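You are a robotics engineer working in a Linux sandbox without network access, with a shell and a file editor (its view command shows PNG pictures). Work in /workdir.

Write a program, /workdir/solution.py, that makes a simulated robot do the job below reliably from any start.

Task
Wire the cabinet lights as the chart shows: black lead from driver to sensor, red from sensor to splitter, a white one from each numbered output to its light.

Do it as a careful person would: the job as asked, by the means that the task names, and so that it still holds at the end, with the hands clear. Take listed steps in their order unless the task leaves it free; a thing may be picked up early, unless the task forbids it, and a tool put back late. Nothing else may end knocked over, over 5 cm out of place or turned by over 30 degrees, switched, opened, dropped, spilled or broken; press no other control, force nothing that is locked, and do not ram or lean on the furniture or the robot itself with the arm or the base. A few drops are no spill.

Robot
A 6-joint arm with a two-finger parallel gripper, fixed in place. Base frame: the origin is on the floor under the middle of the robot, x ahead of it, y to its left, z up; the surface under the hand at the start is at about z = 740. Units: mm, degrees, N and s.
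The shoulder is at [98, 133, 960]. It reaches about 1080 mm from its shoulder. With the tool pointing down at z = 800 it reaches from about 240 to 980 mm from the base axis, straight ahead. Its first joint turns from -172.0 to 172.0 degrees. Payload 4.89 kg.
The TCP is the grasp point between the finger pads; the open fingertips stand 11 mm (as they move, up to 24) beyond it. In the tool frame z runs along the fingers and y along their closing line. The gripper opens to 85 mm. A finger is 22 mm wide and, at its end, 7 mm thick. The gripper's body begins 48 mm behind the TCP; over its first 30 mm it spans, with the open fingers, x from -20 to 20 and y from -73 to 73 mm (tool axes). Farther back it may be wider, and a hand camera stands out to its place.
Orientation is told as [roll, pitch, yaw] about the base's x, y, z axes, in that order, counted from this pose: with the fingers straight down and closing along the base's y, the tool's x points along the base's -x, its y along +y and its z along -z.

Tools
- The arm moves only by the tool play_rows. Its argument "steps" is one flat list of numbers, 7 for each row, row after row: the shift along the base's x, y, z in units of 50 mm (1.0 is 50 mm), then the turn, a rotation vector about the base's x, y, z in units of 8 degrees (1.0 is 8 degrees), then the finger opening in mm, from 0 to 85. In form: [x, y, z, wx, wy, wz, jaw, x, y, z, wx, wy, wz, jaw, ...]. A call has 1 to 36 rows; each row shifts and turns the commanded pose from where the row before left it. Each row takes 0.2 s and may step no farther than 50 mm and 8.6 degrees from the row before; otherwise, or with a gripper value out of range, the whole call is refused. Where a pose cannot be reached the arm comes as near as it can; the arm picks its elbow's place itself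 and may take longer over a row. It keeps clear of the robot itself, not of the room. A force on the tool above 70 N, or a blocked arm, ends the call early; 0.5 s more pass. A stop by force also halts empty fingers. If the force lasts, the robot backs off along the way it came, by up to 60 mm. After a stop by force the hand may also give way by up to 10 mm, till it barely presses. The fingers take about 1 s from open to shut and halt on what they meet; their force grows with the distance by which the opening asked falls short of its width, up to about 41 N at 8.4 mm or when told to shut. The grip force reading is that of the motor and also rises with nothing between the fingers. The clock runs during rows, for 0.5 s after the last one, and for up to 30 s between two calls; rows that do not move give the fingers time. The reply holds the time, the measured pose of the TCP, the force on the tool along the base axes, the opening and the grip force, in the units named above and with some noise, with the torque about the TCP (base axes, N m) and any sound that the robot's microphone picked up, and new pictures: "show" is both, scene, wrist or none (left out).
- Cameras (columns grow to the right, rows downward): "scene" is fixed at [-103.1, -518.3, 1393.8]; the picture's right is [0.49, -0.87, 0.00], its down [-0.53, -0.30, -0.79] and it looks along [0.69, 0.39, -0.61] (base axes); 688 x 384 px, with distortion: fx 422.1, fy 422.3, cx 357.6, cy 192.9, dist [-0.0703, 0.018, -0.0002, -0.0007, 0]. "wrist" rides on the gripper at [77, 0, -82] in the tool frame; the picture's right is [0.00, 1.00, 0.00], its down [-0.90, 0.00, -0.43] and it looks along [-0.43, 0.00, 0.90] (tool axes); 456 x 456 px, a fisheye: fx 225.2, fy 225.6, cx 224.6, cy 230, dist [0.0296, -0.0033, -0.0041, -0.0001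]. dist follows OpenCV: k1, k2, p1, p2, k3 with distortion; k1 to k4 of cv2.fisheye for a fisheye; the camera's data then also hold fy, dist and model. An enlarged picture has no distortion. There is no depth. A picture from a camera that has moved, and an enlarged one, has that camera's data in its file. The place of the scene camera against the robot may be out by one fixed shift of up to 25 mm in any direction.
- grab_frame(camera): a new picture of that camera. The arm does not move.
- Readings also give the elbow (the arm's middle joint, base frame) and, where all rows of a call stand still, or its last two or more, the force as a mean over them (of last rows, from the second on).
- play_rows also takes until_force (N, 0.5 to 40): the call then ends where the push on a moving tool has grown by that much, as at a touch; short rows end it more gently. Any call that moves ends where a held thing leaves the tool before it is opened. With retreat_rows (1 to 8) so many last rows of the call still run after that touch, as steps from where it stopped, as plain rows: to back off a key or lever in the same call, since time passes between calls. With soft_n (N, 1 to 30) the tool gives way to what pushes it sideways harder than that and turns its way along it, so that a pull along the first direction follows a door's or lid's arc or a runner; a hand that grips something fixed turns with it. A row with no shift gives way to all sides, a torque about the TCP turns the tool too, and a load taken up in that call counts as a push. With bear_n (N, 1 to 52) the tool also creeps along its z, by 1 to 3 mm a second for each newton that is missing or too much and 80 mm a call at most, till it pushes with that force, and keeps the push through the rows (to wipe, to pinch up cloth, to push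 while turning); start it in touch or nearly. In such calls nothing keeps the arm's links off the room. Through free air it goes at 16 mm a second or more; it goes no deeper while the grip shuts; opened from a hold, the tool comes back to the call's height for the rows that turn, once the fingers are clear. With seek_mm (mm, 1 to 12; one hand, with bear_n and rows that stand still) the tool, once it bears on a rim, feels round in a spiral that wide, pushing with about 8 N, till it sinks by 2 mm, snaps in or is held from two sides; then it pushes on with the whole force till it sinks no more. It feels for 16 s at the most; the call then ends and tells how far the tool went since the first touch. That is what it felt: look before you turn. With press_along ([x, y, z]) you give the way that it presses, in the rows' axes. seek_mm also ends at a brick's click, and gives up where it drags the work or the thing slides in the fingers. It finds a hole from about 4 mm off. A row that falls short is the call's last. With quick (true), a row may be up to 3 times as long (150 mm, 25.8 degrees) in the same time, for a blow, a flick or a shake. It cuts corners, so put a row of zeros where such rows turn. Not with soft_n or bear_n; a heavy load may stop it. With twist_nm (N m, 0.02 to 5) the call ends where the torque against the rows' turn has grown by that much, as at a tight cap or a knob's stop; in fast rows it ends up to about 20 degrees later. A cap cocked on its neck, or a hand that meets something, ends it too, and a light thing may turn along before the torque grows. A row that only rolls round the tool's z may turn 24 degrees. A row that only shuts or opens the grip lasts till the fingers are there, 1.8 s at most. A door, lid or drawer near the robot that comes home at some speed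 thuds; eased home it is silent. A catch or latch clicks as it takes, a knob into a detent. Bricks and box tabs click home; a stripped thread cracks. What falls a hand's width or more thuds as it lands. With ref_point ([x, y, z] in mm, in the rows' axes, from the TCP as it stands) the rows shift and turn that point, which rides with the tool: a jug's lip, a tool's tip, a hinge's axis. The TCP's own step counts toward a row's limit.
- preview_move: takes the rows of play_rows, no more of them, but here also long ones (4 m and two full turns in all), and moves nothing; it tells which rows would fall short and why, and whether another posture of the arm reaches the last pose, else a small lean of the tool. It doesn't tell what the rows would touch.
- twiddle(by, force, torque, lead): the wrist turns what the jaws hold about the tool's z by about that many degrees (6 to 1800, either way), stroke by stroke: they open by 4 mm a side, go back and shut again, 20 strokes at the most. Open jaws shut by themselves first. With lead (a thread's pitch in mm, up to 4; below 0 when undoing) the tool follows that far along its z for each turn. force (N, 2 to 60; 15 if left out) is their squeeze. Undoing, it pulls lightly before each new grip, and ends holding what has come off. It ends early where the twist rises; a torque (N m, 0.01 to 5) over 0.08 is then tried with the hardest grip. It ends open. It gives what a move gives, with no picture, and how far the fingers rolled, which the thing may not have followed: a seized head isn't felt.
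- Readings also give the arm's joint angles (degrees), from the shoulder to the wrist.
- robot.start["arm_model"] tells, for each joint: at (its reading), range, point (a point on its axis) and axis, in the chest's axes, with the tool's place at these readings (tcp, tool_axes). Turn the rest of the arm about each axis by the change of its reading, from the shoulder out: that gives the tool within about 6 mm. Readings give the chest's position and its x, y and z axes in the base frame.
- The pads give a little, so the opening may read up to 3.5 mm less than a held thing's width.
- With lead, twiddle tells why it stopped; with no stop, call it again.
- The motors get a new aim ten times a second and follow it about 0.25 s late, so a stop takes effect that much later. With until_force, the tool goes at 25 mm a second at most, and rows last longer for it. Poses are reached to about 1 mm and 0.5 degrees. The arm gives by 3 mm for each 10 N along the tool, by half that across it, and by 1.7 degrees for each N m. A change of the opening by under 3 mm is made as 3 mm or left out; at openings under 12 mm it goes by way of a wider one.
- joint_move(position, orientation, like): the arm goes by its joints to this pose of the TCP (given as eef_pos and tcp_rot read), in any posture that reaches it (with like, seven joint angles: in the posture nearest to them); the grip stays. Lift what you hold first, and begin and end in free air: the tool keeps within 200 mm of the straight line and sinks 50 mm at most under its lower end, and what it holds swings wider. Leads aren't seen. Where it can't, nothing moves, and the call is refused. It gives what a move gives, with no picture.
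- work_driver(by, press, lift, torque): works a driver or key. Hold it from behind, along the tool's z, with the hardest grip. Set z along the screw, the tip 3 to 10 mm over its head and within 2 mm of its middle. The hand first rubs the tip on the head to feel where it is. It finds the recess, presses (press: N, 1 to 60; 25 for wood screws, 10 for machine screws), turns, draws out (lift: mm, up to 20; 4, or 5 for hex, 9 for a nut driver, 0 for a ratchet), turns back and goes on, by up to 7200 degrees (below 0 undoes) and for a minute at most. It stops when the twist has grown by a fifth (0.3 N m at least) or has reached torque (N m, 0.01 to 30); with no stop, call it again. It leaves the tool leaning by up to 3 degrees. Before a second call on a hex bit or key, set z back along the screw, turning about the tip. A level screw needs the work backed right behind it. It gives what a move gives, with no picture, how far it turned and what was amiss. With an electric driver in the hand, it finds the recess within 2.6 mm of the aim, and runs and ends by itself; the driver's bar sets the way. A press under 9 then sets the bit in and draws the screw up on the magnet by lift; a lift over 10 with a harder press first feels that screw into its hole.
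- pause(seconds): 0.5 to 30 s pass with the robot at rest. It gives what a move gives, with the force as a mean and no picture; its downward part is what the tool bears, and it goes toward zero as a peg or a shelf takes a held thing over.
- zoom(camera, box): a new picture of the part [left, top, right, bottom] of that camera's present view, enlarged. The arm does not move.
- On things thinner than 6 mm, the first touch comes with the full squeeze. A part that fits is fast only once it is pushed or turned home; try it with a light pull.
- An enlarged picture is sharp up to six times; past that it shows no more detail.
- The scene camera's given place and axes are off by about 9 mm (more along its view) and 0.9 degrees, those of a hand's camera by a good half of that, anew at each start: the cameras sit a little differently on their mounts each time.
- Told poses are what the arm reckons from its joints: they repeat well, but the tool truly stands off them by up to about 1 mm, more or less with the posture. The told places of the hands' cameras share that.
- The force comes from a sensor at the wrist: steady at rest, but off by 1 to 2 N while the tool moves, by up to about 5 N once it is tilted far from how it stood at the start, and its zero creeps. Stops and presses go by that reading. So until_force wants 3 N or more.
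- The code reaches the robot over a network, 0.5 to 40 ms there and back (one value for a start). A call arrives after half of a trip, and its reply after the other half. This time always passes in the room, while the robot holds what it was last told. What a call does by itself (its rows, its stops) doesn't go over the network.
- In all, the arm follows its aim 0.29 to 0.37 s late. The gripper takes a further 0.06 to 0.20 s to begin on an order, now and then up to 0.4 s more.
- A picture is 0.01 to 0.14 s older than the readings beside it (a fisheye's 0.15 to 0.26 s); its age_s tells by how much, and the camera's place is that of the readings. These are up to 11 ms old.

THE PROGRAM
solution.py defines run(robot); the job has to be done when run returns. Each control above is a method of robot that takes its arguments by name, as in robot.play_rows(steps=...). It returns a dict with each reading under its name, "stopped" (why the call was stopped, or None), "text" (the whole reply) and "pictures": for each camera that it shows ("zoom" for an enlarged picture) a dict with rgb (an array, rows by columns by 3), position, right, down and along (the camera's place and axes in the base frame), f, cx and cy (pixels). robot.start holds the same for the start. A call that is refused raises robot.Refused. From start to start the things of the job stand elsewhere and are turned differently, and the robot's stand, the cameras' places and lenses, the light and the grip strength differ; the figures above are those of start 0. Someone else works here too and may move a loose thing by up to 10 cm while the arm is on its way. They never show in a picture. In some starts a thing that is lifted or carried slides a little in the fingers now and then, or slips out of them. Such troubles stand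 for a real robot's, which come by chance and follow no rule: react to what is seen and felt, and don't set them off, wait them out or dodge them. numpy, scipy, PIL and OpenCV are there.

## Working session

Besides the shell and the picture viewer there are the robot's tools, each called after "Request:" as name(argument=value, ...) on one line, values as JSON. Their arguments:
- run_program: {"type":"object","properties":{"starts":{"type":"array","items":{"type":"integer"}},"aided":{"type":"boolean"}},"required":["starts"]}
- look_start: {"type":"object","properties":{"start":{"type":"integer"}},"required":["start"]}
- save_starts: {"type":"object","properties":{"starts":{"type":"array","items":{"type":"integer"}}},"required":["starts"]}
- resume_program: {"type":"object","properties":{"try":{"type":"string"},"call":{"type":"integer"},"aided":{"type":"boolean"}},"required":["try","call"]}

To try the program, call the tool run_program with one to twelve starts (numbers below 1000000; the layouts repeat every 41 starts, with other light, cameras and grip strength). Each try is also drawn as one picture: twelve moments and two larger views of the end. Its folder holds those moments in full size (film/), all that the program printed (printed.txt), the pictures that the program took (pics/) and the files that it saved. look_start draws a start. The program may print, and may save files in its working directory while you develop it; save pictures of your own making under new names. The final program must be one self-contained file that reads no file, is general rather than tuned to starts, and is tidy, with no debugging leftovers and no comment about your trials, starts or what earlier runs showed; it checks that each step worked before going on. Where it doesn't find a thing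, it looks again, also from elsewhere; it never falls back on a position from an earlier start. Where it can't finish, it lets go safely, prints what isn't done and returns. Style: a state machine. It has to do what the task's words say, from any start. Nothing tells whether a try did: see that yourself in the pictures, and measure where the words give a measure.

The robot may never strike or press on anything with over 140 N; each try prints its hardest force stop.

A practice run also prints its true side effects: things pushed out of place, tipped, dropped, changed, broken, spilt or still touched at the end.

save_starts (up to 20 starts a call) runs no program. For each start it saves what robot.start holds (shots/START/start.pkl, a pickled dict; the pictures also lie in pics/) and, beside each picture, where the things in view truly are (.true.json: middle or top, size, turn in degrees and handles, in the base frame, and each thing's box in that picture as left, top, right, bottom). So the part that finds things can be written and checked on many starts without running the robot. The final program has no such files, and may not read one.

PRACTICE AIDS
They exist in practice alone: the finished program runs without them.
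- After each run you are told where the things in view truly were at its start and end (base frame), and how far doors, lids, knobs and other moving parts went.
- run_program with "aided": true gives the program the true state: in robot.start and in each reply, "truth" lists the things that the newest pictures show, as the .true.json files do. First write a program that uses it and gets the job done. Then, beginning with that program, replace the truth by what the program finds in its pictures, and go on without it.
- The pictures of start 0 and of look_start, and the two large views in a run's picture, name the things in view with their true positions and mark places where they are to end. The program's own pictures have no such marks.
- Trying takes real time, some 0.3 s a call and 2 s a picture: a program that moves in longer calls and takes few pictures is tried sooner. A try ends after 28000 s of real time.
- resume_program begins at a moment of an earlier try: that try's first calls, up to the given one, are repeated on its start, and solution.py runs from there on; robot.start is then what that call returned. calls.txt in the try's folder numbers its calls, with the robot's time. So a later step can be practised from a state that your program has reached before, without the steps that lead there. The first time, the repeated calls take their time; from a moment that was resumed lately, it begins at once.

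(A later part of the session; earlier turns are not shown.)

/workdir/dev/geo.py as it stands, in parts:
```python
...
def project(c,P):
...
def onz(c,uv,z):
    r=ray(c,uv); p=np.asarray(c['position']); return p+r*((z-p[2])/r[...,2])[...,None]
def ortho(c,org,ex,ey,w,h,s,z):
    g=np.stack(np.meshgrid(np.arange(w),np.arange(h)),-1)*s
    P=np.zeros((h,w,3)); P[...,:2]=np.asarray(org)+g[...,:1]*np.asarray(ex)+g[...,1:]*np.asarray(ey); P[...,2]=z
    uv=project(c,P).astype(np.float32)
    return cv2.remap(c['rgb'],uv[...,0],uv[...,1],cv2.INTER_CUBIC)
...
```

View /workdir/dev/or16.png

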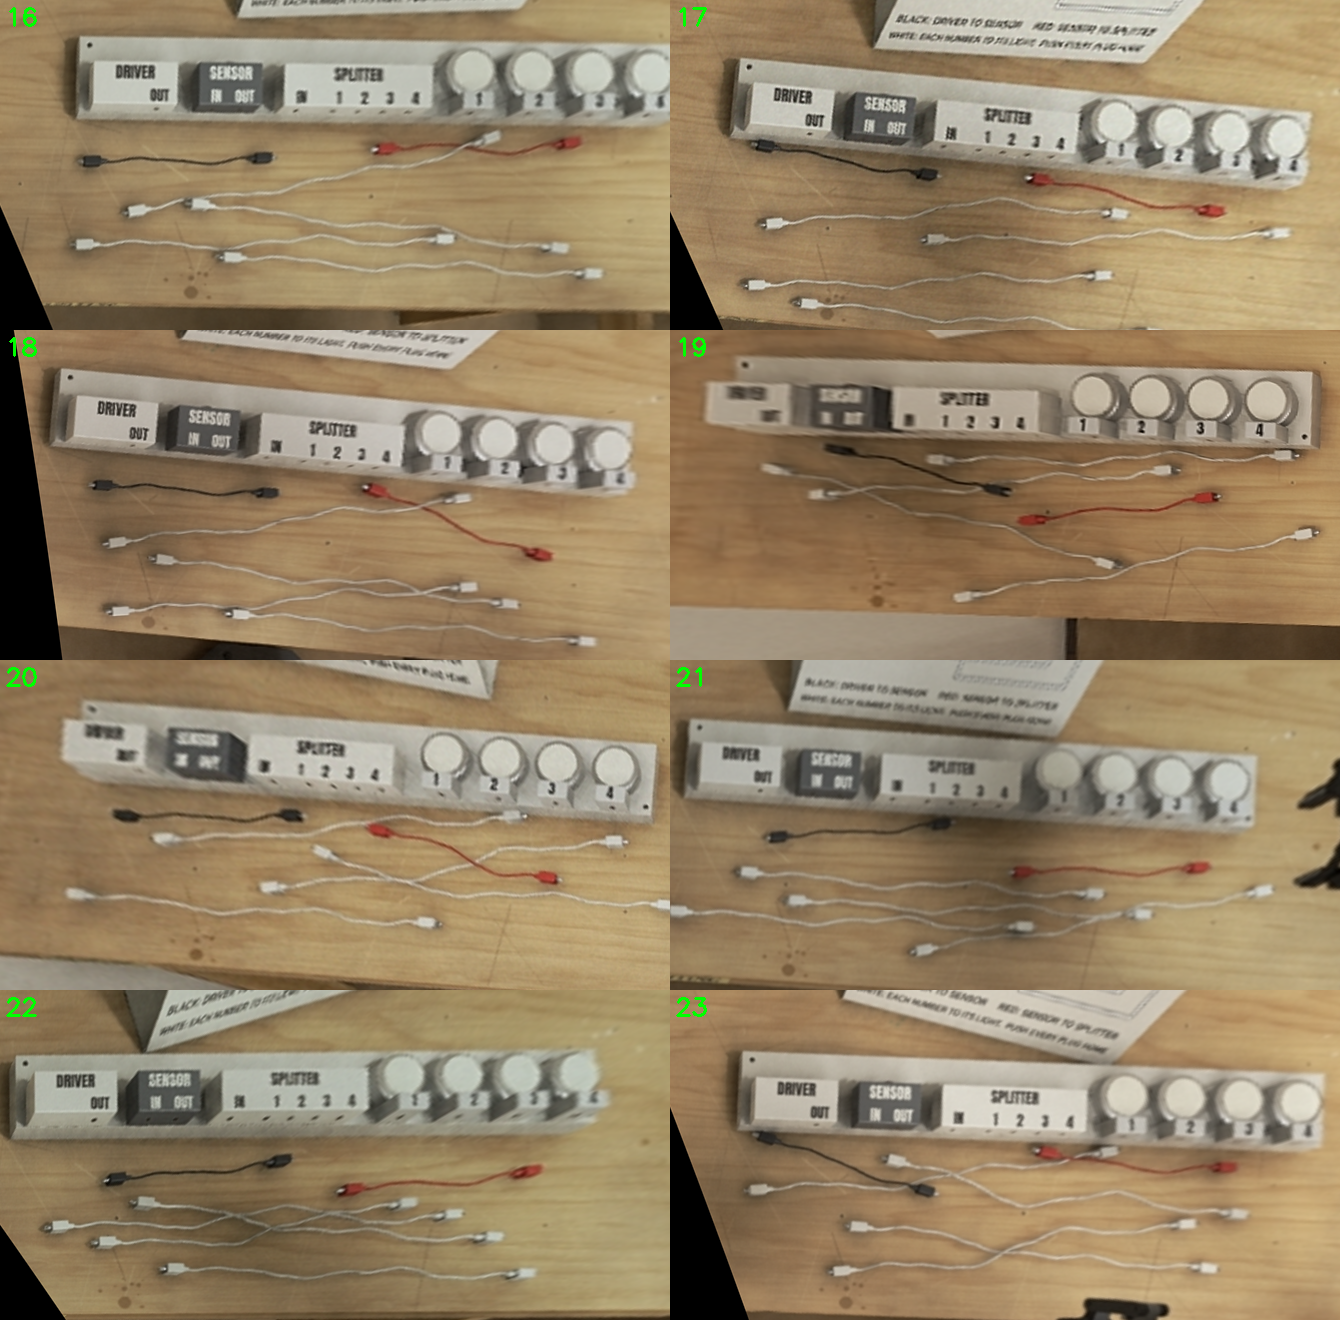

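```bash
cd /workdir; cat > dev/mot.py <<'EOF'
import numpy as np, cv2, pickle, time
from scipy.spatial.transform import Rotation as Rot
R0=np.diag([-1.,1,-1])
def rot_of(r): return Rot.from_euler('xyz',r['tcp_rot'],degrees=True).as_matrix()@R0
def tool_R(yaw,pitch=0,roll=0): return Rot.from_euler('xyz',[roll,pitch,yaw],degrees=True).as_matrix()@R0
class Arm:
    def __init__(s,robot):
        s.r=robot; s.last=robot.start; s.jaw=85.
    @property
    def p(s): return np.array(s.last['eef_pos'],float)
    @property
    def R(s): return rot_of(s.last)
    def rows(s,p,R,step=45,hold=0):
        d=np.asarray(p,float)-s.p; w=Rot.from_matrix(R@s.R.T).as_rotvec(degrees=True)
        n=int(max(1,np.ceil(np.linalg.norm(d)/step),np.ceil(np.linalg.norm(w)/8)))
        return [list(d/n/50)+list(w/n/8)+[s.jaw]]*n+[[0]*6+[s.jaw]]*hold
    def go(s,p,R,step=45,hold=0,**k):
        rows=s.rows(p,R,step,hold)
        s.last=s.r.play_rows(steps=[float(v) for r in rows for v in r],**k)
        return s.last
EOF
cat dev/mot.py > solution.py; cat >> solution.py <<'EOF'
def run(robot):
    a=Arm(robot); log=[]
    ex=np.array([-0.74,-0.67,0]); ey=np.array([0.67,-0.74,0])
    o=np.array([410,-487,0.])
    R=tool_R(-48)
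    for k,(u,v,z) in enumerate([(-400,-150,1000),(-150,-60,880),(-400,-60,880),(-600,-60,880),(-400,-50,820)]):
        p=o+u*ex+v*ey; p[2]=z
        r=a.go(p,R,show='wrist'); print(p.round(1),r['text'])
        t=time.time()
        z=robot.zoom(camera='wrist',box=[114,80,342,308])
        print(z['text'],{k:(v if k!='rgb' else v.shape) for k,v in z['pictures']['zoom'].items()},time.time()-t)
    z=robot.zoom(camera='wrist',box=[190,170,266,246])
    print(z['text'],{k:(v if k!='rgb' else v.shape) for k,v in z['pictures']['zoom'].items()},time.time()-t)
    z=robot.zoom(camera='wrist',box=[50,150,400,250])
    print(z['text'],{k:(v if k!='rgb' else v.shape) for k,v in z['pictures']['zoom'].items()},time.time()-t)
    z=robot.zoom(camera='scene',box=[350,100,550,330])
    print(z['text'],{k:(v if k!='rgb' else v.shape) for k,v in z['pictures']['zoom'].items()},time.time()-t)
    z=robot.grab_frame(camera='scene'); print(z.keys(), z['text'])
    print(robot.preview_move(steps=[10,0,0,0,0,0,85]))
EOF
```

```text
(no output)
```

Request:
run_program(starts=[0])

```text
start 0: the program ran to its end; ended at 12 s after 15 calls; force stops 0; side effects: none; picture: runs/005_start0/film.png
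truly, at the start (base frame, mm): black lead middle [792.0, -25.0, 743.0]; black plug middle [887.0, 59.0, 747.0], turned -124.0 degrees; black plug middle [697.0, -109.0, 747.0], turned -125.0 degrees; red lead middle [508.0, -304.0, 744.0]; red plug middle [623.0, -231.0, 747.0], turned -123.0 degrees; red plug middle [396.0, -382.0, 747.0], turned 122.0 degrees; white lead middle [622.0, -176.0, 742.0]; white plug middle [776.0, 41.0, 747.0], turned -107.0 degrees; white plug middle [467.0, -394.0, 747.0], turned -110.0 degrees; white lead middle [563.0, -87.0, 742.0]; white plug middle [762.0, 91.0, 747.0], turned -119.0 degrees; white plug middle [363.0, -264.0, 747.0], turned -126.0 degrees; white lead middle [570.0, -34.0, 743.0]; white plug middle [766.0, 142.0, 747.0], turned -137.0 degrees; white plug middle [358.0, -182.0, 747.0], turned -135.0 degrees; white lead middle [459.0, -128.0, 742.0]
truly, at the end (base frame, mm): black lead middle [792.0, -25.0, 743.0]; black plug middle [887.0, 59.0, 747.0], turned -124.0 degrees; black plug middle [697.0, -109.0, 747.0], turned -125.0 degrees; red lead middle [508.0, -304.0, 744.0]; red plug middle [623.0, -231.0, 747.0], turned -123.0 degrees; red plug middle [396.0, -382.0, 747.0], turned 122.0 degrees; white lead middle [622.0, -176.0, 742.0]; white plug middle [776.0, 41.0, 747.0], turned -107.0 degrees; white plug middle [467.0, -394.0, 747.0], turned -110.0 degrees; white lead middle [563.0, -87.0, 742.0]; white plug middle [762.0, 91.0, 747.0], turned -119.0 degrees; white plug middle [363.0, -264.0, 747.0], turned -126.0 degrees; white lead middle [570.0, -34.0, 743.0]; white plug middle [766.0, 142.0, 747.0], turned -137.0 degrees; white plug middle [358.0, -182.0, 747.0], turned -135.0 degrees;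 white lead middle [459.0, -128.0, 742.0]
01], [-0.0001, 1.0, -0.0001], [0.0001, 0.0001, 1.0]]
1.55 times; it has an f, cx and cy of its own {'position': array([762.6,  17.2, 962.4]), 'right': array([ 0.7417,  0.6707, -0.0029]), 'down': array([ 0.6061, -0.6685,  0.431 ]), 'along': array([ 0.2872, -0.3214, -0.9024]), 'f': 350.1, 'cx': 219.5, 'cy': 309.6, 'age_s': 0.207, 'rgb': (456, 456, 3)} 0.582289457321167
[ 672.5 -182.   820. ] clock: 11.6
eef_pos: [672.9, -180.8, 819.7]
tcp_rot: [0.1, 0.3, -48.0]
wrist_force: [0.0, -0.1, 0.2]
moment: [0.01, 0.0, -0.02]
width: 85.1
finger_force: 0.1
joint angles: [-28.6, 32.6, 0.0, 98.2, 130.5, 89.8, 19.3]
elbow: [263.9, -104.0, 1318.2]
joints allow a turn about the tool's z of: [150.0, -190.0]
chest position: [-0.0, 0.0, 960.0]
chest axes: [[1.0, 0.0, 0.0], [0.0, 1.0, 0.0], [0.0, 0.0, 1.0]]
1.55 times; it has an f, cx and cy of its own {'position': array([ 621. , -123.8,  902. ]), 'right': array([0.742 , 0.6704, 0.0029]), 'down': array([ 0.6058, -0.6724,  0.4254]), 'along': array([ 0.2871, -0.3138, -0.905 ]), 'f': 350.1, 'cx': 219.5, 'cy': 309.6, 'age_s': 0.211, 'rgb': (456, 456, 3)} 0.7274270057678223
5.82 times; it has an f, cx and cy of its own {'position': array([ 621. , -123.8,  902. ]), 'right': array([0.742 , 0.6704, 0.0029]), 'down': array([ 0.6057, -0.6724,  0.4254]), 'along': array([ 0.2871, -0.3138, -0.905 ]), 'f': 1309.6, 'cx': 206.7, 'cy': 360.8, 'age_s': 0.221, 'rgb': (456, 456, 3)} 1.4597866535186768
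1.00 times; it has an f, cx and cy of its own {'position': array([ 621. , -123.8,  902. ]), 'right': array([0.742 , 0.6704, 0.0029]), 'down': array([ 0.6057, -0.6724,  0.4254]), 'along': array([ 0.2871, -0.3138, -0.905 ]), 'f': 224.9, 'cx': 227.0, 'cy': 267.5, 'age_s': 0.198, 'rgb': (456, 456, 3)} 2.2550370693206787
1.63 times; it has an f, cx and cy of its own {'position': array([-103.1, -518.3, 1393.8]), 'right': array([ 0.4902, -0.8716,  0.    ]), 'down': array([-0.5322, -0.2993, -0.7919]), 'along': array([ 0.6902,  0.3882, -0.6106]), 'f': 687.6, 'cx': 189.8, 'cy': 153.9, 'age_s': 0.03, 'rgb': (382, 688, 3)} 2.979109525680542
dict_keys(['stopped', 'text', 'taken', 'pictures']) taken
{'stopped': None, 'text': 'would fall short: row 1 (row 1: joint 3 at its end (1 is at the shoulder); short by 210.0 mm and 0.0 degrees; no clear posture reaches the last pose from here)', 'would fall short': 'row 1 (row 1: joint 3 at its end (1 is at the shoulder); short by 210.0 mm and 0.0 degrees; no clear posture reaches the last pose from here)', 'pictures': {}}
```

```bash
cd /workdir; ls runs/005_start0 runs/005_start0/pics; cat runs/005_start0/calls.txt; grep -E "^\[|eef|tcp_rot|times" runs/005_start0/printed.txt | cut -c1-100; cat > dev/tile.py <<'EOF'
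import sys,cv2,numpy as np
out=sys.argv[1]; n=int(sys.argv[2]); sc=float(sys.argv[3]); ims=[cv2.imread(f) for f in sys.argv[4:]]
ims=[cv2.resize(i,None,fx=sc,fy=sc,interpolation=cv2.INTER_CUBIC if sc>=1 else cv2.INTER_AREA) for i in ims]
h=max(i.shape[0] for i in ims); w=max(i.shape[1] for i in ims)
G=np.zeros((h*((len(ims)+n-1)//n),w*n,3),np.uint8)
for k,i in enumerate(ims): G[k//n*h:k//n*h+i.shape[0],k%n*w:k%n*w+i.shape[1]]=i
cv2.imwrite(out,G)
EOF
python3 dev/tile.py dev/t.png 3 1 $(ls runs/005_start0/pics/*.png | head -14 | tail -12)
```

```text
runs/005_start0:
calls.txt
film
film.png
pics
printed.txt
solution.py

runs/005_start0/pics:
000_scene.json
000_scene.png
000_wrist.json
000_wrist.png
001_wrist.json
001_wrist.png
002_zoom.json
002_zoom.png
003_wrist.json
003_wrist.png
004_zoom.json
004_zoom.png
005_wrist.json
005_wrist.png
007_zoom.json
007_zoom.png
008_wrist.json
008_wrist.png
009_zoom.json
009_zoom.png
010_wrist.json
010_wrist.png
011_zoom.json
011_zoom.png
012_zoom.json
012_zoom.png
013_zoom.json
013_zoom.png
014_zoom.json
014_zoom.png
015_scene.json
015_scene.png
1 1.9 s play_rows
2 1.9 s zoom
3 4.8 s play_rows
4 4.8 s zoom
5 7.5 s play_rows
6 7.5 s zoom
7 9.1 s play_rows
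8 9.1 s zoom
9 11.6 s play_rows
10 11.6 s zoom
11 11.6 s zoom
12 11.6 s zoom
13 11.6 s zoom
14 11.6 s grab_frame
15 11.6 s preview_move
[ 605.5 -108.  1000. ] clock: 1.9
eef_pos: [605.6, -108.4, 999.9]
tcp_rot: [0.1, 0.1, -48.0]
1.55 times; it has an f, cx and cy of its own {'position': array([ 553.7,  -51.3, 1082.5]), 'right':
[ 480.8 -342.1  880. ] clock: 4.8
eef_pos: [481.4, -341.1, 881.3]
tcp_rot: [-0.1, -0.2, -48.0]
1.55 times; it has an f, cx and cy of its own {'position': array([ 429.7, -283.5,  963.2]), 'right':
[ 665.8 -174.6  880. ] clock: 7.5
eef_pos: [664.5, -175.6, 879.5]
tcp_rot: [0.0, -0.1, -48.0]
1.55 times; it has an f, cx and cy of its own {'position': array([ 612.7, -118.1,  961.9]), 'right':
[813.8 -40.6 880. ] clock: 9.1
eef_pos: [814.3, -40.4, 880.3]
tcp_rot: [-0.2, 0.0, -48.0]
1.55 times; it has an f, cx and cy of its own {'position': array([762.6,  17.2, 962.4]), 'right': ar
[ 672.5 -182.   820. ] clock: 11.6
eef_pos: [672.9, -180.8, 819.7]
tcp_rot: [0.1, 0.3, -48.0]
1.55 times; it has an f, cx and cy of its own {'position': array([ 621. , -123.8,  902. ]), 'right':
5.82 times; it has an f, cx and cy of its own {'position': array([ 621. , -123.8,  902. ]), 'right':
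1.00 times; it has an f, cx and cy of its own {'position': array([ 621. , -123.8,  902. ]), 'right':
1.63 times; it has an f, cx and cy of its own {'position': array([-103.1, -518.3, 1393.8]), 'right':
```

View /workdir/dev/t.png

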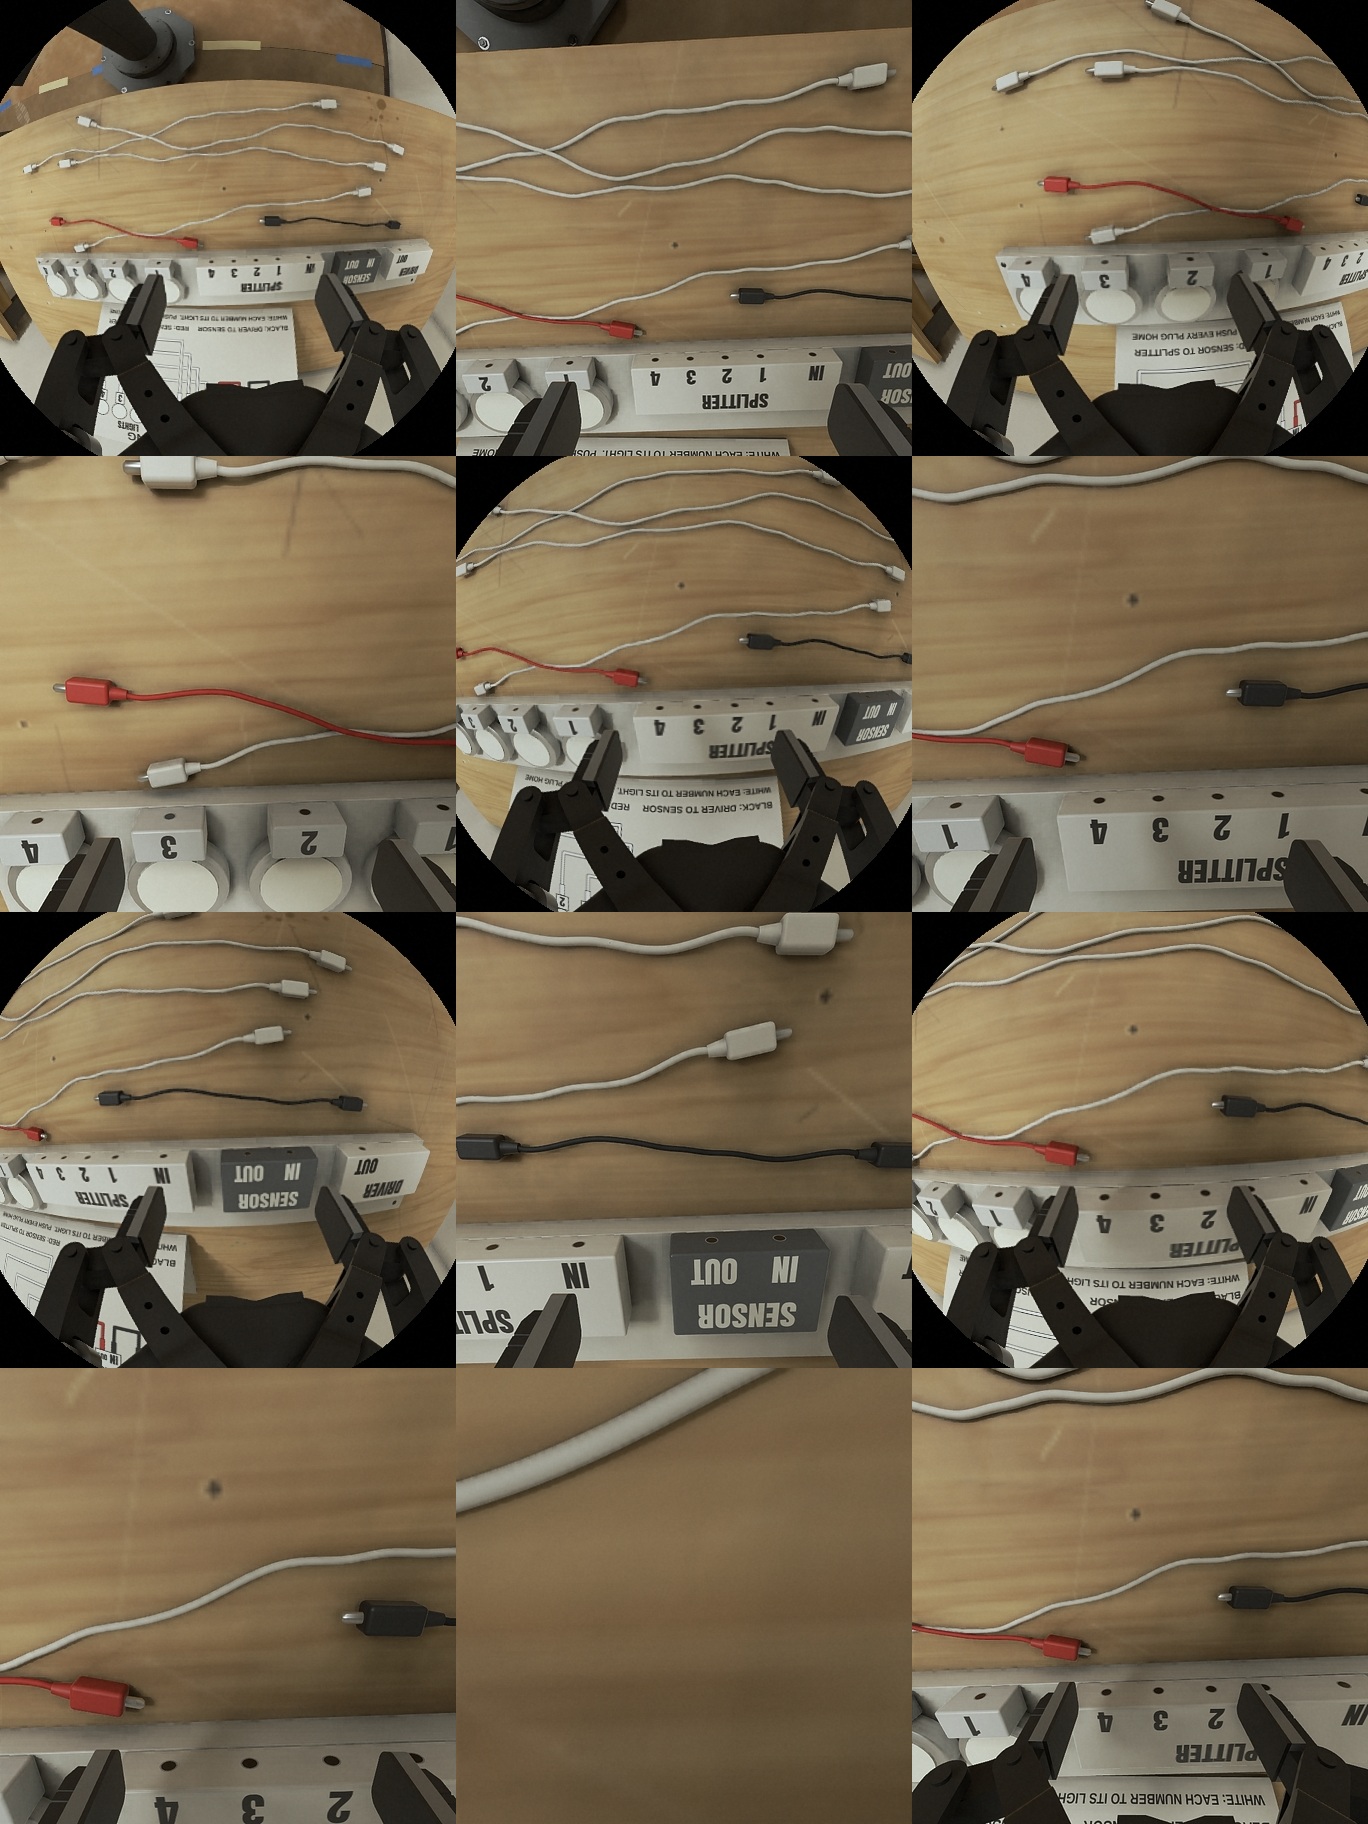

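```bash
cd /workdir; cat dev/mot.py dev/geo.py > solution.py; cat >> solution.py <<'EOF'
def zoom_at(robot,cam,P,half):
    u,v=project(cam,P)
    return robot.zoom(camera='wrist',box=[float(u-half),float(v-half),float(u+half),float(v+half)])['pictures']['zoom']
def run(robot):
    a=Arm(robot); log=[]
    ex=np.array([-0.74,-0.67,0]); ey=np.array([0.67,-0.74,0])
    o=np.array([410,-487,0.])
    views=[(-680,-90,880,0,0),(-560,-90,860,0,0),(-430,-80,860,0,0),(-300,-80,860,0,0),(-120,-80,860,0,0),
       (-120,-60,860,0,-25),(-300,-60,860,0,-25),(-480,-60,860,0,-25),(-640,-60,860,0,-25),
       (-400,-80,880,60,0),(-400,-80,880,-60,0),(-400,-70,900,90,0),(-400,-70,900,-90,0),(-400,-30,950,0,25)]
    for k,(u,v,z,yaw,pitch) in enumerate(views):
        p=o+u*ex+v*ey; p[2]=z
        r=a.go(p,tool_R(-48+yaw,pitch),show='wrist',hold=2); print(p.round(1),r['eef_pos'],r['tcp_rot'],r['wrist_force'])
        c=r['pictures']['wrist']
        P=o+u*ex; P[2]=770
        log.append(dict(p=a.p,R=a.R,c=c,z=zoom_at(robot,c,P,75)))
    p=o-400*ex-100*ey; p[2]=860
    a.go(p,tool_R(-48))
    for d in [(0,0,0),(0.5,0,0),(0.5,0,0),(0.5,0,0),(0.5,0,0),(-0.5,0,0),(-0.5,0,0),(-0.5,0,0),(-0.5,0,0),(0,0,0),(0,0,.3),(0,0,.3),(0,0,.3),(0,0,-.3),(0,0,-.3),(0,0,-.3),(0,20,0),(0,0,0),(0,-20,0),(0,0,0)]:
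        r=robot.play_rows(steps=[d[0]/50,d[1]/50,d[2]/50,0,0,0,85]); print(d,r['eef_pos'],r['tcp_rot'],r['clock'])
    a.last=r
    # plug close-ups
    P=np.array([697,-109,747.])
    for yaw in (-48,-145,-100):
        R=tool_R(yaw); p=P+[0,0,70]
        r=a.go(p,R,show='wrist'); c=r['pictures']['wrist']
        log.append(dict(p=a.p,R=a.R,c=c,z=zoom_at(robot,c,P,45)))
    for w in (40,24,14,0):
        a.jaw=w; r=a.go(a.p,a.R,hold=5,show='wrist'); print(r['width'],r['finger_force'])
        log.append(dict(p=a.p,R=a.R,c=r['pictures']['wrist']))
    pickle.dump(log,open('log.pkl','wb'))
EOF
```

```text
(no output)
```

Request:
run_program(starts=[0])

```text
start 0: the program ran to its end; ended at 61 s after 59 calls; force stops 0; side effects: none; picture: runs/006_start0/film.png
truly, at the start (base frame, mm): black lead middle [792.0, -25.0, 743.0]; black plug middle [887.0, 59.0, 747.0], turned -124.0 degrees; black plug middle [697.0, -109.0, 747.0], turned -125.0 degrees; red lead middle [508.0, -304.0, 744.0]; red plug middle [623.0, -231.0, 747.0], turned -123.0 degrees; red plug middle [396.0, -382.0, 747.0], turned 122.0 degrees; white lead middle [622.0, -176.0, 742.0]; white plug middle [776.0, 41.0, 747.0], turned -107.0 degrees; white plug middle [467.0, -394.0, 747.0], turned -110.0 degrees; white lead middle [563.0, -87.0, 742.0]; white plug middle [762.0, 91.0, 747.0], turned -119.0 degrees; white plug middle [363.0, -264.0, 747.0], turned -126.0 degrees; white lead middle [570.0, -34.0, 743.0]; white plug middle [766.0, 142.0, 747.0], turned -137.0 degrees; white plug middle [358.0, -182.0, 747.0], turned -135.0 degrees; white lead middle [459.0, -128.0, 742.0]
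truly, at the end (base frame, mm): black lead middle [792.0, -25.0, 743.0]; black plug middle [887.0, 59.0, 747.0], turned -124.0 degrees; black plug middle [697.0, -109.0, 747.0], turned -125.0 degrees; red lead middle [508.0, -304.0, 744.0]; red plug middle [623.0, -231.0, 747.0], turned -123.0 degrees; red plug middle [396.0, -382.0, 747.0], turned 122.0 degrees; white lead middle [622.0, -176.0, 742.0]; white plug middle [776.0, 41.0, 747.0], turned -107.0 degrees; white plug middle [467.0, -394.0, 747.0], turned -110.0 degrees; white lead middle [563.0, -87.0, 742.0]; white plug middle [762.0, 91.0, 747.0], turned -119.0 degrees; white plug middle [363.0, -264.0, 747.0], turned -126.0 degrees; white lead middle [570.0, -34.0, 743.0]; white plug middle [766.0, 142.0, 747.0], turned -137.0 degrees; white plug middle [358.0, -182.0, 747.0], turned -135.0 degrees; white lead middle [459.0, -128.0, 742.0]
[852.9  35.2 880. ] [853.4, 35.6, 880.4] [-0.1, 0.1, -48.1] [0.0, 0.4, -0.3]
[764.1 -45.2 860. ] [763.9, -45.2, 860.1] [-0.1, 0.1, -48.1] [0.3, 0.6, -0.4]
[ 674.6 -139.7  860. ] [674.5, -139.8, 859.8] [0.2, 0.0, -48.0] [0.8, 0.0, -0.1]
[ 578.4 -226.8  860. ] [578.8, -226.8, 860.9] [0.2, 0.0, -48.0] [0.8, 1.1, -0.2]
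[ 445.2 -347.4  860. ] [444.7, -347.7, 859.0] [0.0, -0.1, -48.0] [1.0, 0.8, -0.3]
[ 458.6 -362.2  860. ] [459.2, -361.7, 860.2] [-0.4, -25.3, -47.9] [-0.4, 1.4, -0.1]
[ 591.8 -241.6  860. ] [591.2, -241.8, 860.0] [0.2, -24.8, -47.7] [-0.5, 0.8, 0.7]
[ 725. -121.  860.] [725.5, -120.8, 859.7] [0.1, -24.7, -48.2] [-0.7, 1.4, 0.4]
[843.4 -13.8 860. ] [843.1, -13.3, 860.8] [0.0, -25.1, -48.2] [-0.5, 1.0, -0.2]
[ 652.4 -159.8  880. ] [652.2, -160.2, 879.4] [0.0, -0.2, 12.0] [0.3, 0.0, -0.6]
[ 652.4 -159.8  880. ] [652.1, -160.3, 879.3] [-0.2, 0.0, -107.9] [0.9, 0.2, 0.3]
[ 659.1 -167.2  900. ] [659.6, -168.0, 900.2] [-0.1, 0.0, 42.1] [0.7, 0.2, -0.5]
[ 659.1 -167.2  900. ] [660.2, -166.8, 900.2] [0.2, 0.1, 147.6] [0.3, -0.7, 0.1]
[ 685.9 -196.8  950. ] [661.0, -166.2, 900.3] [0.2, 0.1, 147.5] [-0.5, -1.1, -0.3]
(0, 0, 0) [661.5, -165.1, 900.2] [0.6, -0.2, 148.0] 34.7
(0.5, 0, 0) [661.5, -165.1, 900.2] [0.6, -0.2, 148.0] 35.5
(0.5, 0, 0) [662.7, -165.2, 900.0] [0.6, -0.2, 148.0] 36.3
(0.5, 0, 0) [662.7, -165.3, 900.2] [0.6, -0.2, 148.0] 37.1
(0.5, 0, 0) [663.8, -164.7, 900.0] [0.6, -0.2, 148.0] 37.9
(-0.5, 0, 0) [662.9, -165.4, 900.2] [0.6, -0.2, 148.0] 38.7
(-0.5, 0, 0) [662.9, -165.3, 900.1] [0.6, -0.2, 148.0] 39.5
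(-0.5, 0, 0) [662.9, -165.4, 900.1] [0.6, -0.2, 148.0] 40.3
(-0.5, 0, 0) [661.6, -164.9, 900.2] [0.6, -0.1, 148.0] 41.1
(0, 0, 0) [661.6, -164.9, 900.0] [0.6, -0.2, 148.0] 41.9
(0, 0, 0.3) [661.6, -164.9, 900.0] [0.6, -0.2, 148.0] 42.7
(0, 0, 0.3) [661.6, -164.9, 900.0] [0.6, -0.2, 148.0] 43.5
(0, 0, 0.3) [661.6, -164.9, 901.1] [0.6, -0.2, 148.0] 44.3
(0, 0, -0.3) [661.7, -164.9, 901.0] [0.6, -0.2, 148.0] 45.1
(0, 0, -0.3) [661.7, -164.8, 900.1] [0.6, -0.2, 148.0] 45.9
(0, 0, -0.3) [661.7, -164.8, 900.2] [0.6, -0.2, 148.0] 46.7
(0, 20, 0) [661.4, -144.6, 899.9] [0.7, -0.1, 147.9] 47.5
(0, 0, 0) [661.4, -144.9, 899.8] [0.6, -0.2, 148.0] 48.3
(0, -20, 0) [661.6, -165.2, 900.1] [0.6, -0.2, 148.0] 49.1
(0, 0, 0) [661.8, -164.9, 900.3] [0.6, -0.2, 148.0] 50.0
39.9 0.1
24.1 0.0
13.9 0.0
0.0 32.2
```

```bash
cd /workdir/dev; python3 -c "
from geo import *
L=pickle.load(open('../runs/006_start0/log.pkl','rb'))
ims=[l['z']['rgb'][:,:,::-1] for l in L if 'z' in l]
ims=[ims[i] for i in (1,2,4,5,7,9,14,15,16)]
cv2.imwrite('t.png',np.vstack([np.hstack(ims[j:j+3]) for j in range(0,9,3)]))
ims=[l['c']['rgb'][:,:,::-1] for l in L[-3:]]
cv2.imwrite('t2.png',np.hstack(ims))
"
```

```text
(no output)
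```

View /workdir/dev/t.png

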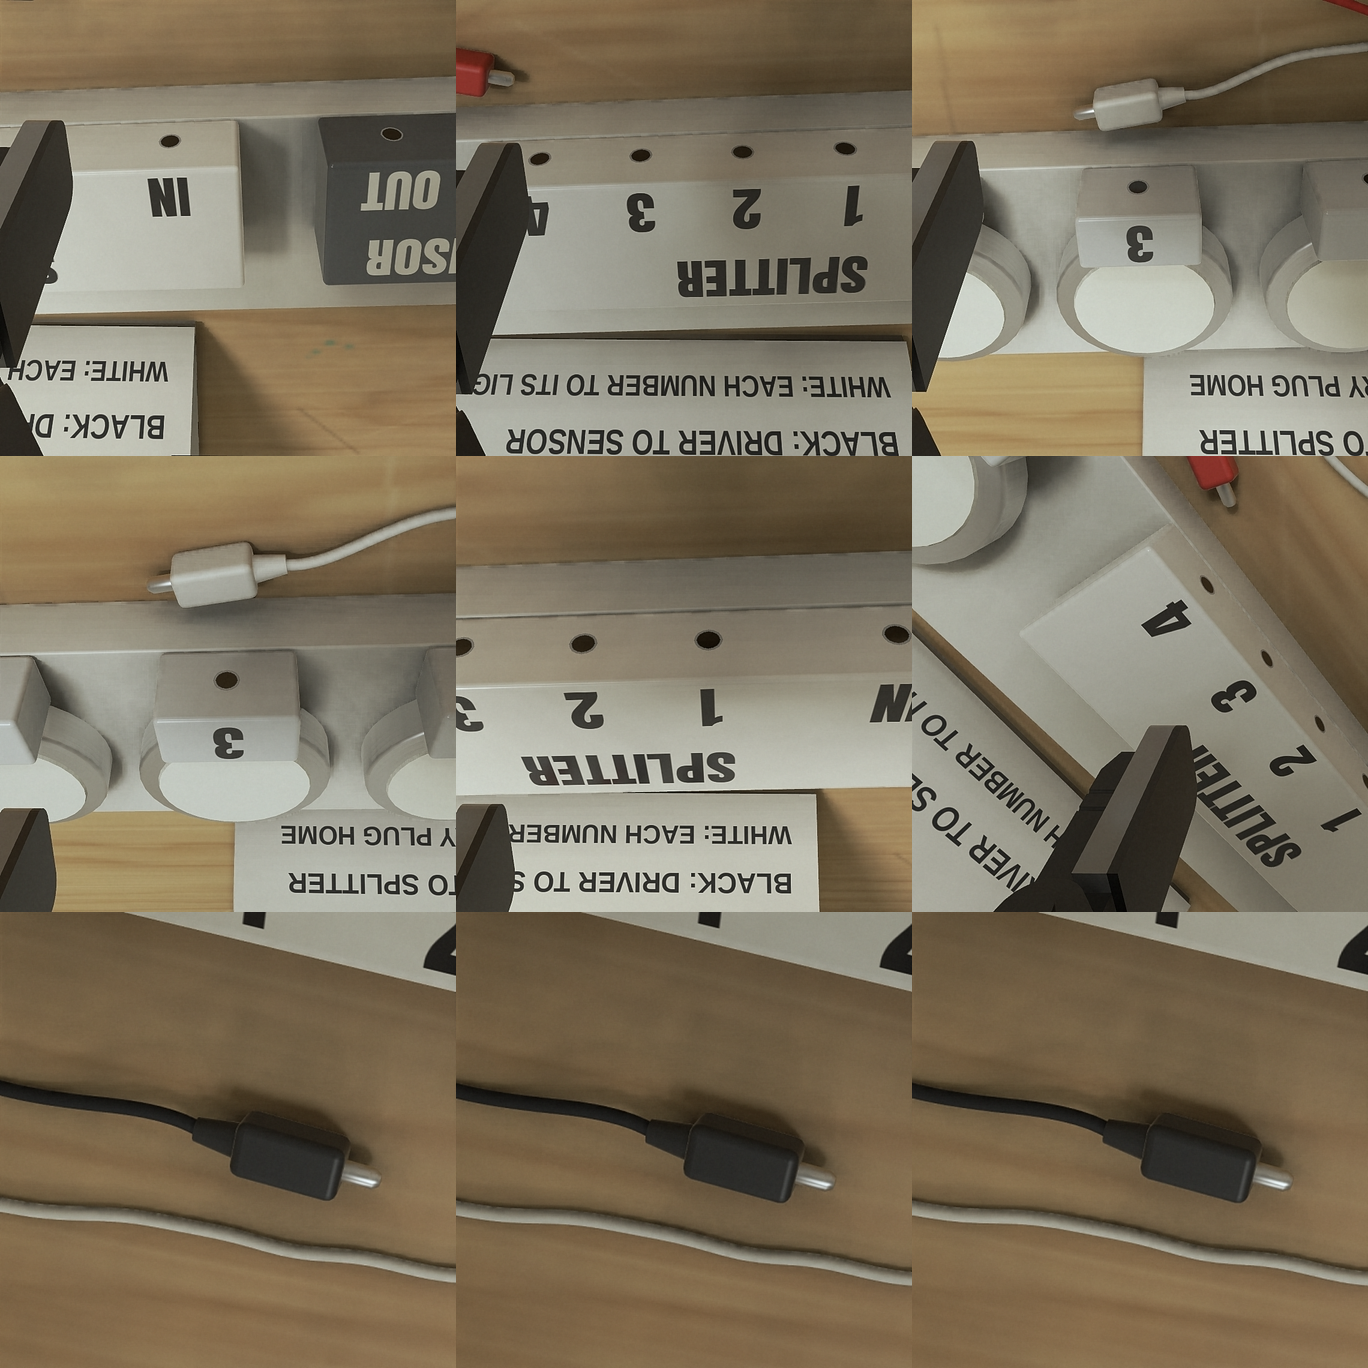

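View /workdir/dev/t2.png

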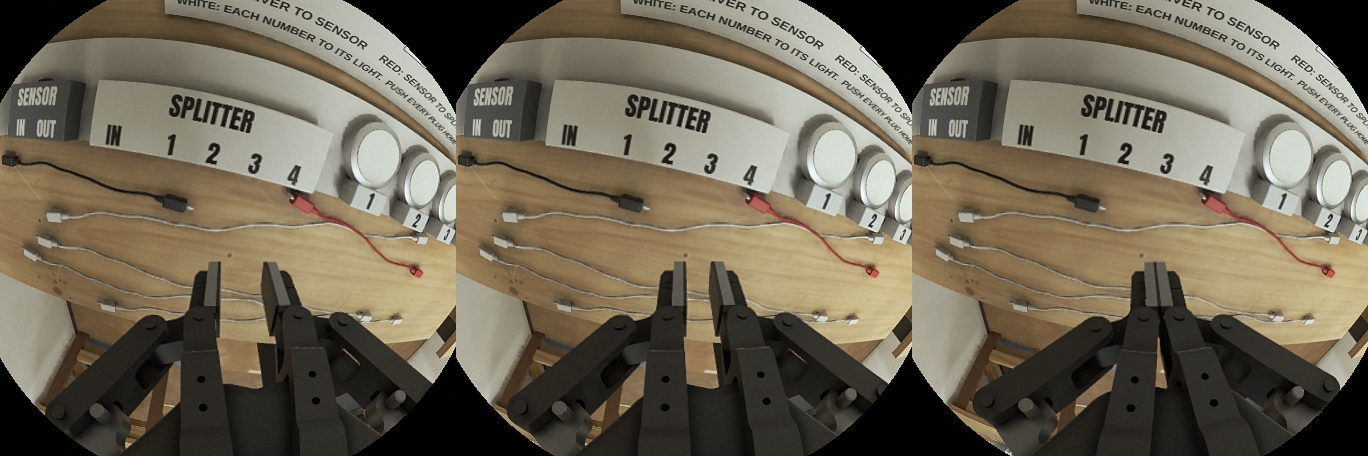

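```bash
cd /workdir/dev; cat > ba0.py <<'EOF'
from geo import *
from scipy.optimize import least_squares
from scipy.spatial.transform import Rotation as Rot
L=pickle.load(open('../runs/006_start0/log.pkl','rb'))
def blobs(im,amin,amax):
    g=cv2.cvtColor(im,cv2.COLOR_RGB2GRAY).astype(np.float32)
    bg=cv2.morphologyEx(g,cv2.MORPH_CLOSE,np.ones((25,25)))
    m=(g<0.62*bg).astype(np.uint8); n,lab,st,ce=cv2.connectedComponentsWithStats(m); out=[]
    for i in range(1,n):
        if amin<st[i,4]<amax:
            ys,xs=np.nonzero(lab==i); C=np.cov(xs,ys); e=np.linalg.eigvalsh(C)
            if st[i,4]/(4*np.pi*np.sqrt(max(e[0]*e[1],1e-6)))>0.93 and e[1]<9*e[0]: out.append((*ce[i],4*np.sqrt(e[1])))
    return np.array(out).reshape(-1,3)
def fix(c,R,d):
    c=dict(c); c['position']=c['position']+R@d[:3]; Q=R@Rot.from_rotvec(d[3:],degrees=True).as_matrix()@R.T
    for k in('right','down','along'): c[k]=Q@c[k]
    return c
ex=np.array([-0.74,-0.67,0]); ey=np.array([0.67,-0.74,0]); o=np.array([410,-487,0.])
obs=[]
for k,l in enumerate(L[:11]):
    for key,a in (('z',(40,900)),('c',(6,120))):
        c=l[key]; B=blobs(c['rgb'],*a)
        if not len(B): continue
        P=onz(fix(c,l['R'],np.array([0,-8,0,0,0,0])),B[:,:2],774)
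        for b,p in zip(B,P):
            u,v=(p-o)@ex,(p-o)@ey
            if key=='z': print(k,key,b.round(1),round(u,1),round(v,1))
            obs.append((k,key,b,u,v))
pickle.dump(obs,open('obs.pkl','wb'))
EOF
python3 ba0.py
```

```text
0 z [385.9 127.1  18.7] -730.6 -39.8
1 z [391.3 133.7  19.7] -610.6 -33.7
1 z [169.6 140.7  18.7] -528.7 -30.6
2 z [388.8 148.2  20.1] -478.5 -27.0
2 z [286.1 151.5  19.3] -441.5 -25.7
2 z [184.3 155.   19.2] -404.7 -24.3
2 z [ 83.2 158.5  19.8] -368.0 -22.9
3 z [447.5 160.   18.4] -371.0 -21.6
3 z [198.6 168.6  18.7] -280.2 -18.1
4 z [225.4 186.7  18.2] -110.8 -9.4
5 z [226.1 223.8  21.8] -111.1 -6.5
6 z [194.9 205.1  22.7] -280.8 -15.3
7 z [440.2 178.   25.1] -532.9 -27.1
7 z [252.  183.6  23.9] -477.6 -25.1
7 z [126.8 187.2  23.9] -440.3 -23.8
7 z [  6.5 190.2  18.8] -404.1 -22.8
7 z [  8.7 246.9  22.2] -397.2 5.3
7 z [185.1 312.3  35.5] -453.5 47.2
8 z [299.2 163.3  24.4] -650.4 -33.9
8 z [154.7 167.4  24.1] -608.8 -32.5
9 z [301.3  38.6  15.7] -345.0 -49.2
9 z [294.8 128.5  19.4] -370.6 -27.7
9 z [354.4 202.2  18. ] -407.3 -29.1
9 z [407.4 267.5  17.6] -444.0 -30.7
9 z [287.3 295.   16.9] -430.8 20.6
9 z [292.3 305.5  25.2] -436.4 22.1
10 z [296.7  12.8  23.7] -474.6 -27.0
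10 z [228.8 105.5  20.5] -437.8 -25.6
10 z [170.  186.   18.6] -401.0 -24.2
10 z [118.5 256.3  18.5] -364.4 -22.7
10 z [ 15.6 396.9  15.8] -274.7 -19.2
```

```bash
cd /workdir/dev; cat > ba1.py <<'EOF'
exec(open('ba0.py').read().split("obs=[]")[0])
obs=pickle.load(open('obs.pkl','rb'))
U=np.array([-730.6,-650.4,-610,-530,-478,-441,-404,-368,-280,-195,-111,-26]); V=-40+(U+730)*0.05
O=[]
for k,key,b,u,v in obs:
    j=np.argmin(np.hypot(U-u,V-v))
    if np.hypot(U[j]-u,V[j]-v)<10 and 15<b[0]<440 and 15<b[1]<440: O.append((k,key,b[:2],j))
print(len(O),np.bincount([x[3] for x in O]))
def res(x):
    d=x[:6]; S=x[6:].reshape(-1,3); r=[]
    for k,key,uv,j in O:
        c=fix(L[k][key],L[k]['R'],d); r+=list((project(c,S[j])-uv)*(1 if key=='z' else 2))
    return np.array(r+list(d/[50,50,50,5,5,5]))
S0=o+U[:,None]*ex+V[:,None]*ey; S0[:,2]=774
s=least_squares(res,np.r_[np.zeros(6),S0.ravel()],loss='soft_l1')
print(s.x[:6].round(2),np.sqrt(np.mean(s.fun**2))); S=s.x[6:].reshape(-1,3)
e=S[10]-S[2]; e[2]=0; e/=np.linalg.norm(e); n=np.array([-e[1],e[0],0])
print(S.round(1)); print(np.c_[(S-S[0])@e,(S-S[0])@n,S[:,2]].round(2), np.degrees(np.arctan2(e[1],e[0])))
print(np.sqrt(np.diag(np.linalg.inv(s.jac.T@s.jac)))[:12].round(2))
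for (k,key,uv,j),r in zip(O,s.fun[:-6].reshape(-1,2)): print(k,key,j,r.round(1),end='; ')
pickle.dump((s.x[:6],S),open('cal0.pkl','wb'))
EOF
python3 ba1.py
```

```text
74 [ 4  2  3  6  7 12 10 10  9  4  6  1]
[  1.78 -10.01  -1.29   0.29  -0.06  -0.49] 1.042609812596334
[[ 919.8   35.5  779.2]
 [ 840.1   -2.7  807.8]
 [ 834.4  -49.4  779.6]
 [ 777.4 -105.6  779.7]
 [ 740.3 -142.9  779.8]
 [ 714.9 -168.4  779.6]
 [ 689.6 -194.1  779.4]
 [ 664.1 -219.5  779.3]
 [ 601.5 -282.6  779.2]
 [ 541.2 -342.8  778.9]
 [ 481.3 -403.   779. ]
 [ 421.8 -468.2  775.7]]
[[ 0.0000e+00  0.0000e+00  7.7919e+02]
 [ 8.3280e+01 -2.9390e+01  8.0782e+02]
 [ 1.2046e+02 -4.3000e-01  7.7960e+02]
 [ 2.0040e+02 -1.0600e+00  7.7974e+02]
 [ 2.5310e+02 -9.5000e-01  7.7984e+02]
 [ 2.8906e+02 -8.3000e-01  7.7955e+02]
 [ 3.2511e+02 -6.9000e-01  7.7943e+02]
 [ 3.6105e+02 -7.4000e-01  7.7933e+02]
 [ 4.5000e+02 -5.1000e-01  7.7919e+02]
 [ 5.3522e+02 -6.1000e-01  7.7893e+02]
 [ 6.2015e+02 -4.3000e-01  7.7901e+02]
 [ 7.0829e+02  3.4800e+00  7.7567e+02]] -134.95722810692055
[7.00000000e-01 4.00000000e-01 7.00000000e-01 9.00000000e-02
 2.00000000e-01 6.00000000e-02 9.20000000e-01 3.60000000e-01
 1.07000000e+00 1.18580762e+06 9.69432830e+05 1.49020409e+06]
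0 z 0 [-0.3 -1.1]; 0 c 0 [1.  0.1]; 1 z 2 [-0.1 -0.4]; 1 z 3 [-0.3 -1.3]; 1 c 0 [-0.1  0.6]; 1 c 7 [0.4 0.1]; 1 c 6 [0.2 0.3]; 1 c 5 [0.5 0.2]; 1 c 3 [ 1.1 -0.1]; 2 z 4 [-0.2 -1.4]; 2 z 5 [-0.3 -1.5]; 2 z 6 [-0.6 -1.3]; 2 z 7 [-0.5 -1.6]; 2 c 4 [0.6 0. ]; 2 c 8 [ 0.4 -0. ]; 2 c 5 [0.4 0.1]; 2 c 7 [ 0.8 -0.1]; 2 c 6 [0.3 0.2]; 3 z 8 [-0.2 -0.7]; 3 c 3 [0.1 0.5]; 3 c 4 [0.1 0.6]; 3 c 5 [0.5 0.4]; 3 c 7 [0.6 0.1]; 3 c 10 [-0.5  0.4]; 3 c 6 [ 6.4 -8.5]; 3 c 9 [0.2 0.1]; 3 c 8 [1.  0.9]; 4 z 10 [-0.6 -0.4]; 4 c 8 [-0.1  0.6]; 4 c 9 [-0.2 -0.1]; 4 c 10 [0.2 0.8]; 5 z 10 [-0.  -0.7]; 5 c 9 [0.2 0.1]; 5 c 10 [0.9 0.3]; 5 c 11 [ 0. -0.]; 6 z 8 [-0.9 -1. ]; 6 c 7 [ 0.1 -0. ]; 6 c 6 [-0.4  0.3]; 6 c 5 [-0.4  0.3]; 6 c 8 [0.6 0.3]; 6 c 9 [-0.1 -0.1]; 6 c 10 [0.2 0.2]; 7 z 4 [-0.4 -1. ]; 7 z 5 [-0.6 -1.3]; 7 c 3 [ 0.4 -0. ]; 7 c 4 [0.6 0.3]; 7 c 5 [0.5 0.5]; 7 c 7 [-0.2  0.1]; 7 c 6 [ 0.1 -0. ]; 7 c 8 [-0.2 -0.1]; 8 z 1 [-0.5 -0.6]; 8 z 2 [-0.4 -0.2]; 8 c 1 [0.9 1.1]; 8 c 0 [-0.2  0.4]; 8 c 2 [1. 1.]; 8 c 3 [-0.2  0.6]; 8 c 4 [-0.1  0.8]; 8 c 5 [-0.4  0.6]; 9 z 7 [-1.  -0.4]; 9 z 6 [-1.1 -0.2]; 9 z 5 [-0.8 -0.2]; 9 c 8 [-0.1  0.8]; 9 c 7 [0.3 0.8]; 9 c 6 [0.2 1.2]; 9 c 5 [0.3 1. ]; 10 z 5 [-0.5 -0.4]; 10 z 6 [-0.3 -0.2]; 10 z 7 [-0.3 -0.2]; 10 z 8 [-0.4  0.7]; 10 c 3 [-0.   0.9]; 10 c 4 [0.7 0.9]; 10 c 5 [0.8 0.3]; 10 c 6 [0.4 0.9]; 10 c 7 [0.6 1.4]; 
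```

```bash
cd /workdir/dev; cat > m1.py <<'EOF'
exec(open('ba0.py').read().split("obs=[]")[0])
d,S=pickle.load(open('cal0.pkl','rb'))
c=fix(L[14]['z'],L[14]['R'],d); print(c['position'])
a=np.radians(-125-20); e=np.array([np.cos(a),np.sin(a)]); n=np.array([e[1],-e[0]])
ims=[]
for z in (754,747):
    im=ortho(c,np.array([697,-109])-35*e-15*n,e,n,700,300,0.1,z)
    for x in range(0,700,50): cv2.line(im,(x,0),(x,10),(255,255,0)); 
    for y in range(0,300,50): cv2.line(im,(0,y),(10,y),(255,255,0)); 
    ims.append(np.clip(im*1.5,0,255).astype(np.uint8))
A=np.hstack(ims)
e=np.array([-.7066,-.7076]); n=np.array([.7076,-.7066])
R=[]
for z in (793,):
  for k in (0,3,4):
    c=fix(L[k]['c'],L[k]['R'],d)
    R.append(ortho(c,S[0,:2]-150*e+120*n,e,-n,1400,240,0.7,z))
cv2.imwrite('t.png',np.vstack([A]+R)[:,:,::-1])
EOF
python3 m1.py
```

```text
[ 734.71666952 -196.13738879  984.34604465]
```

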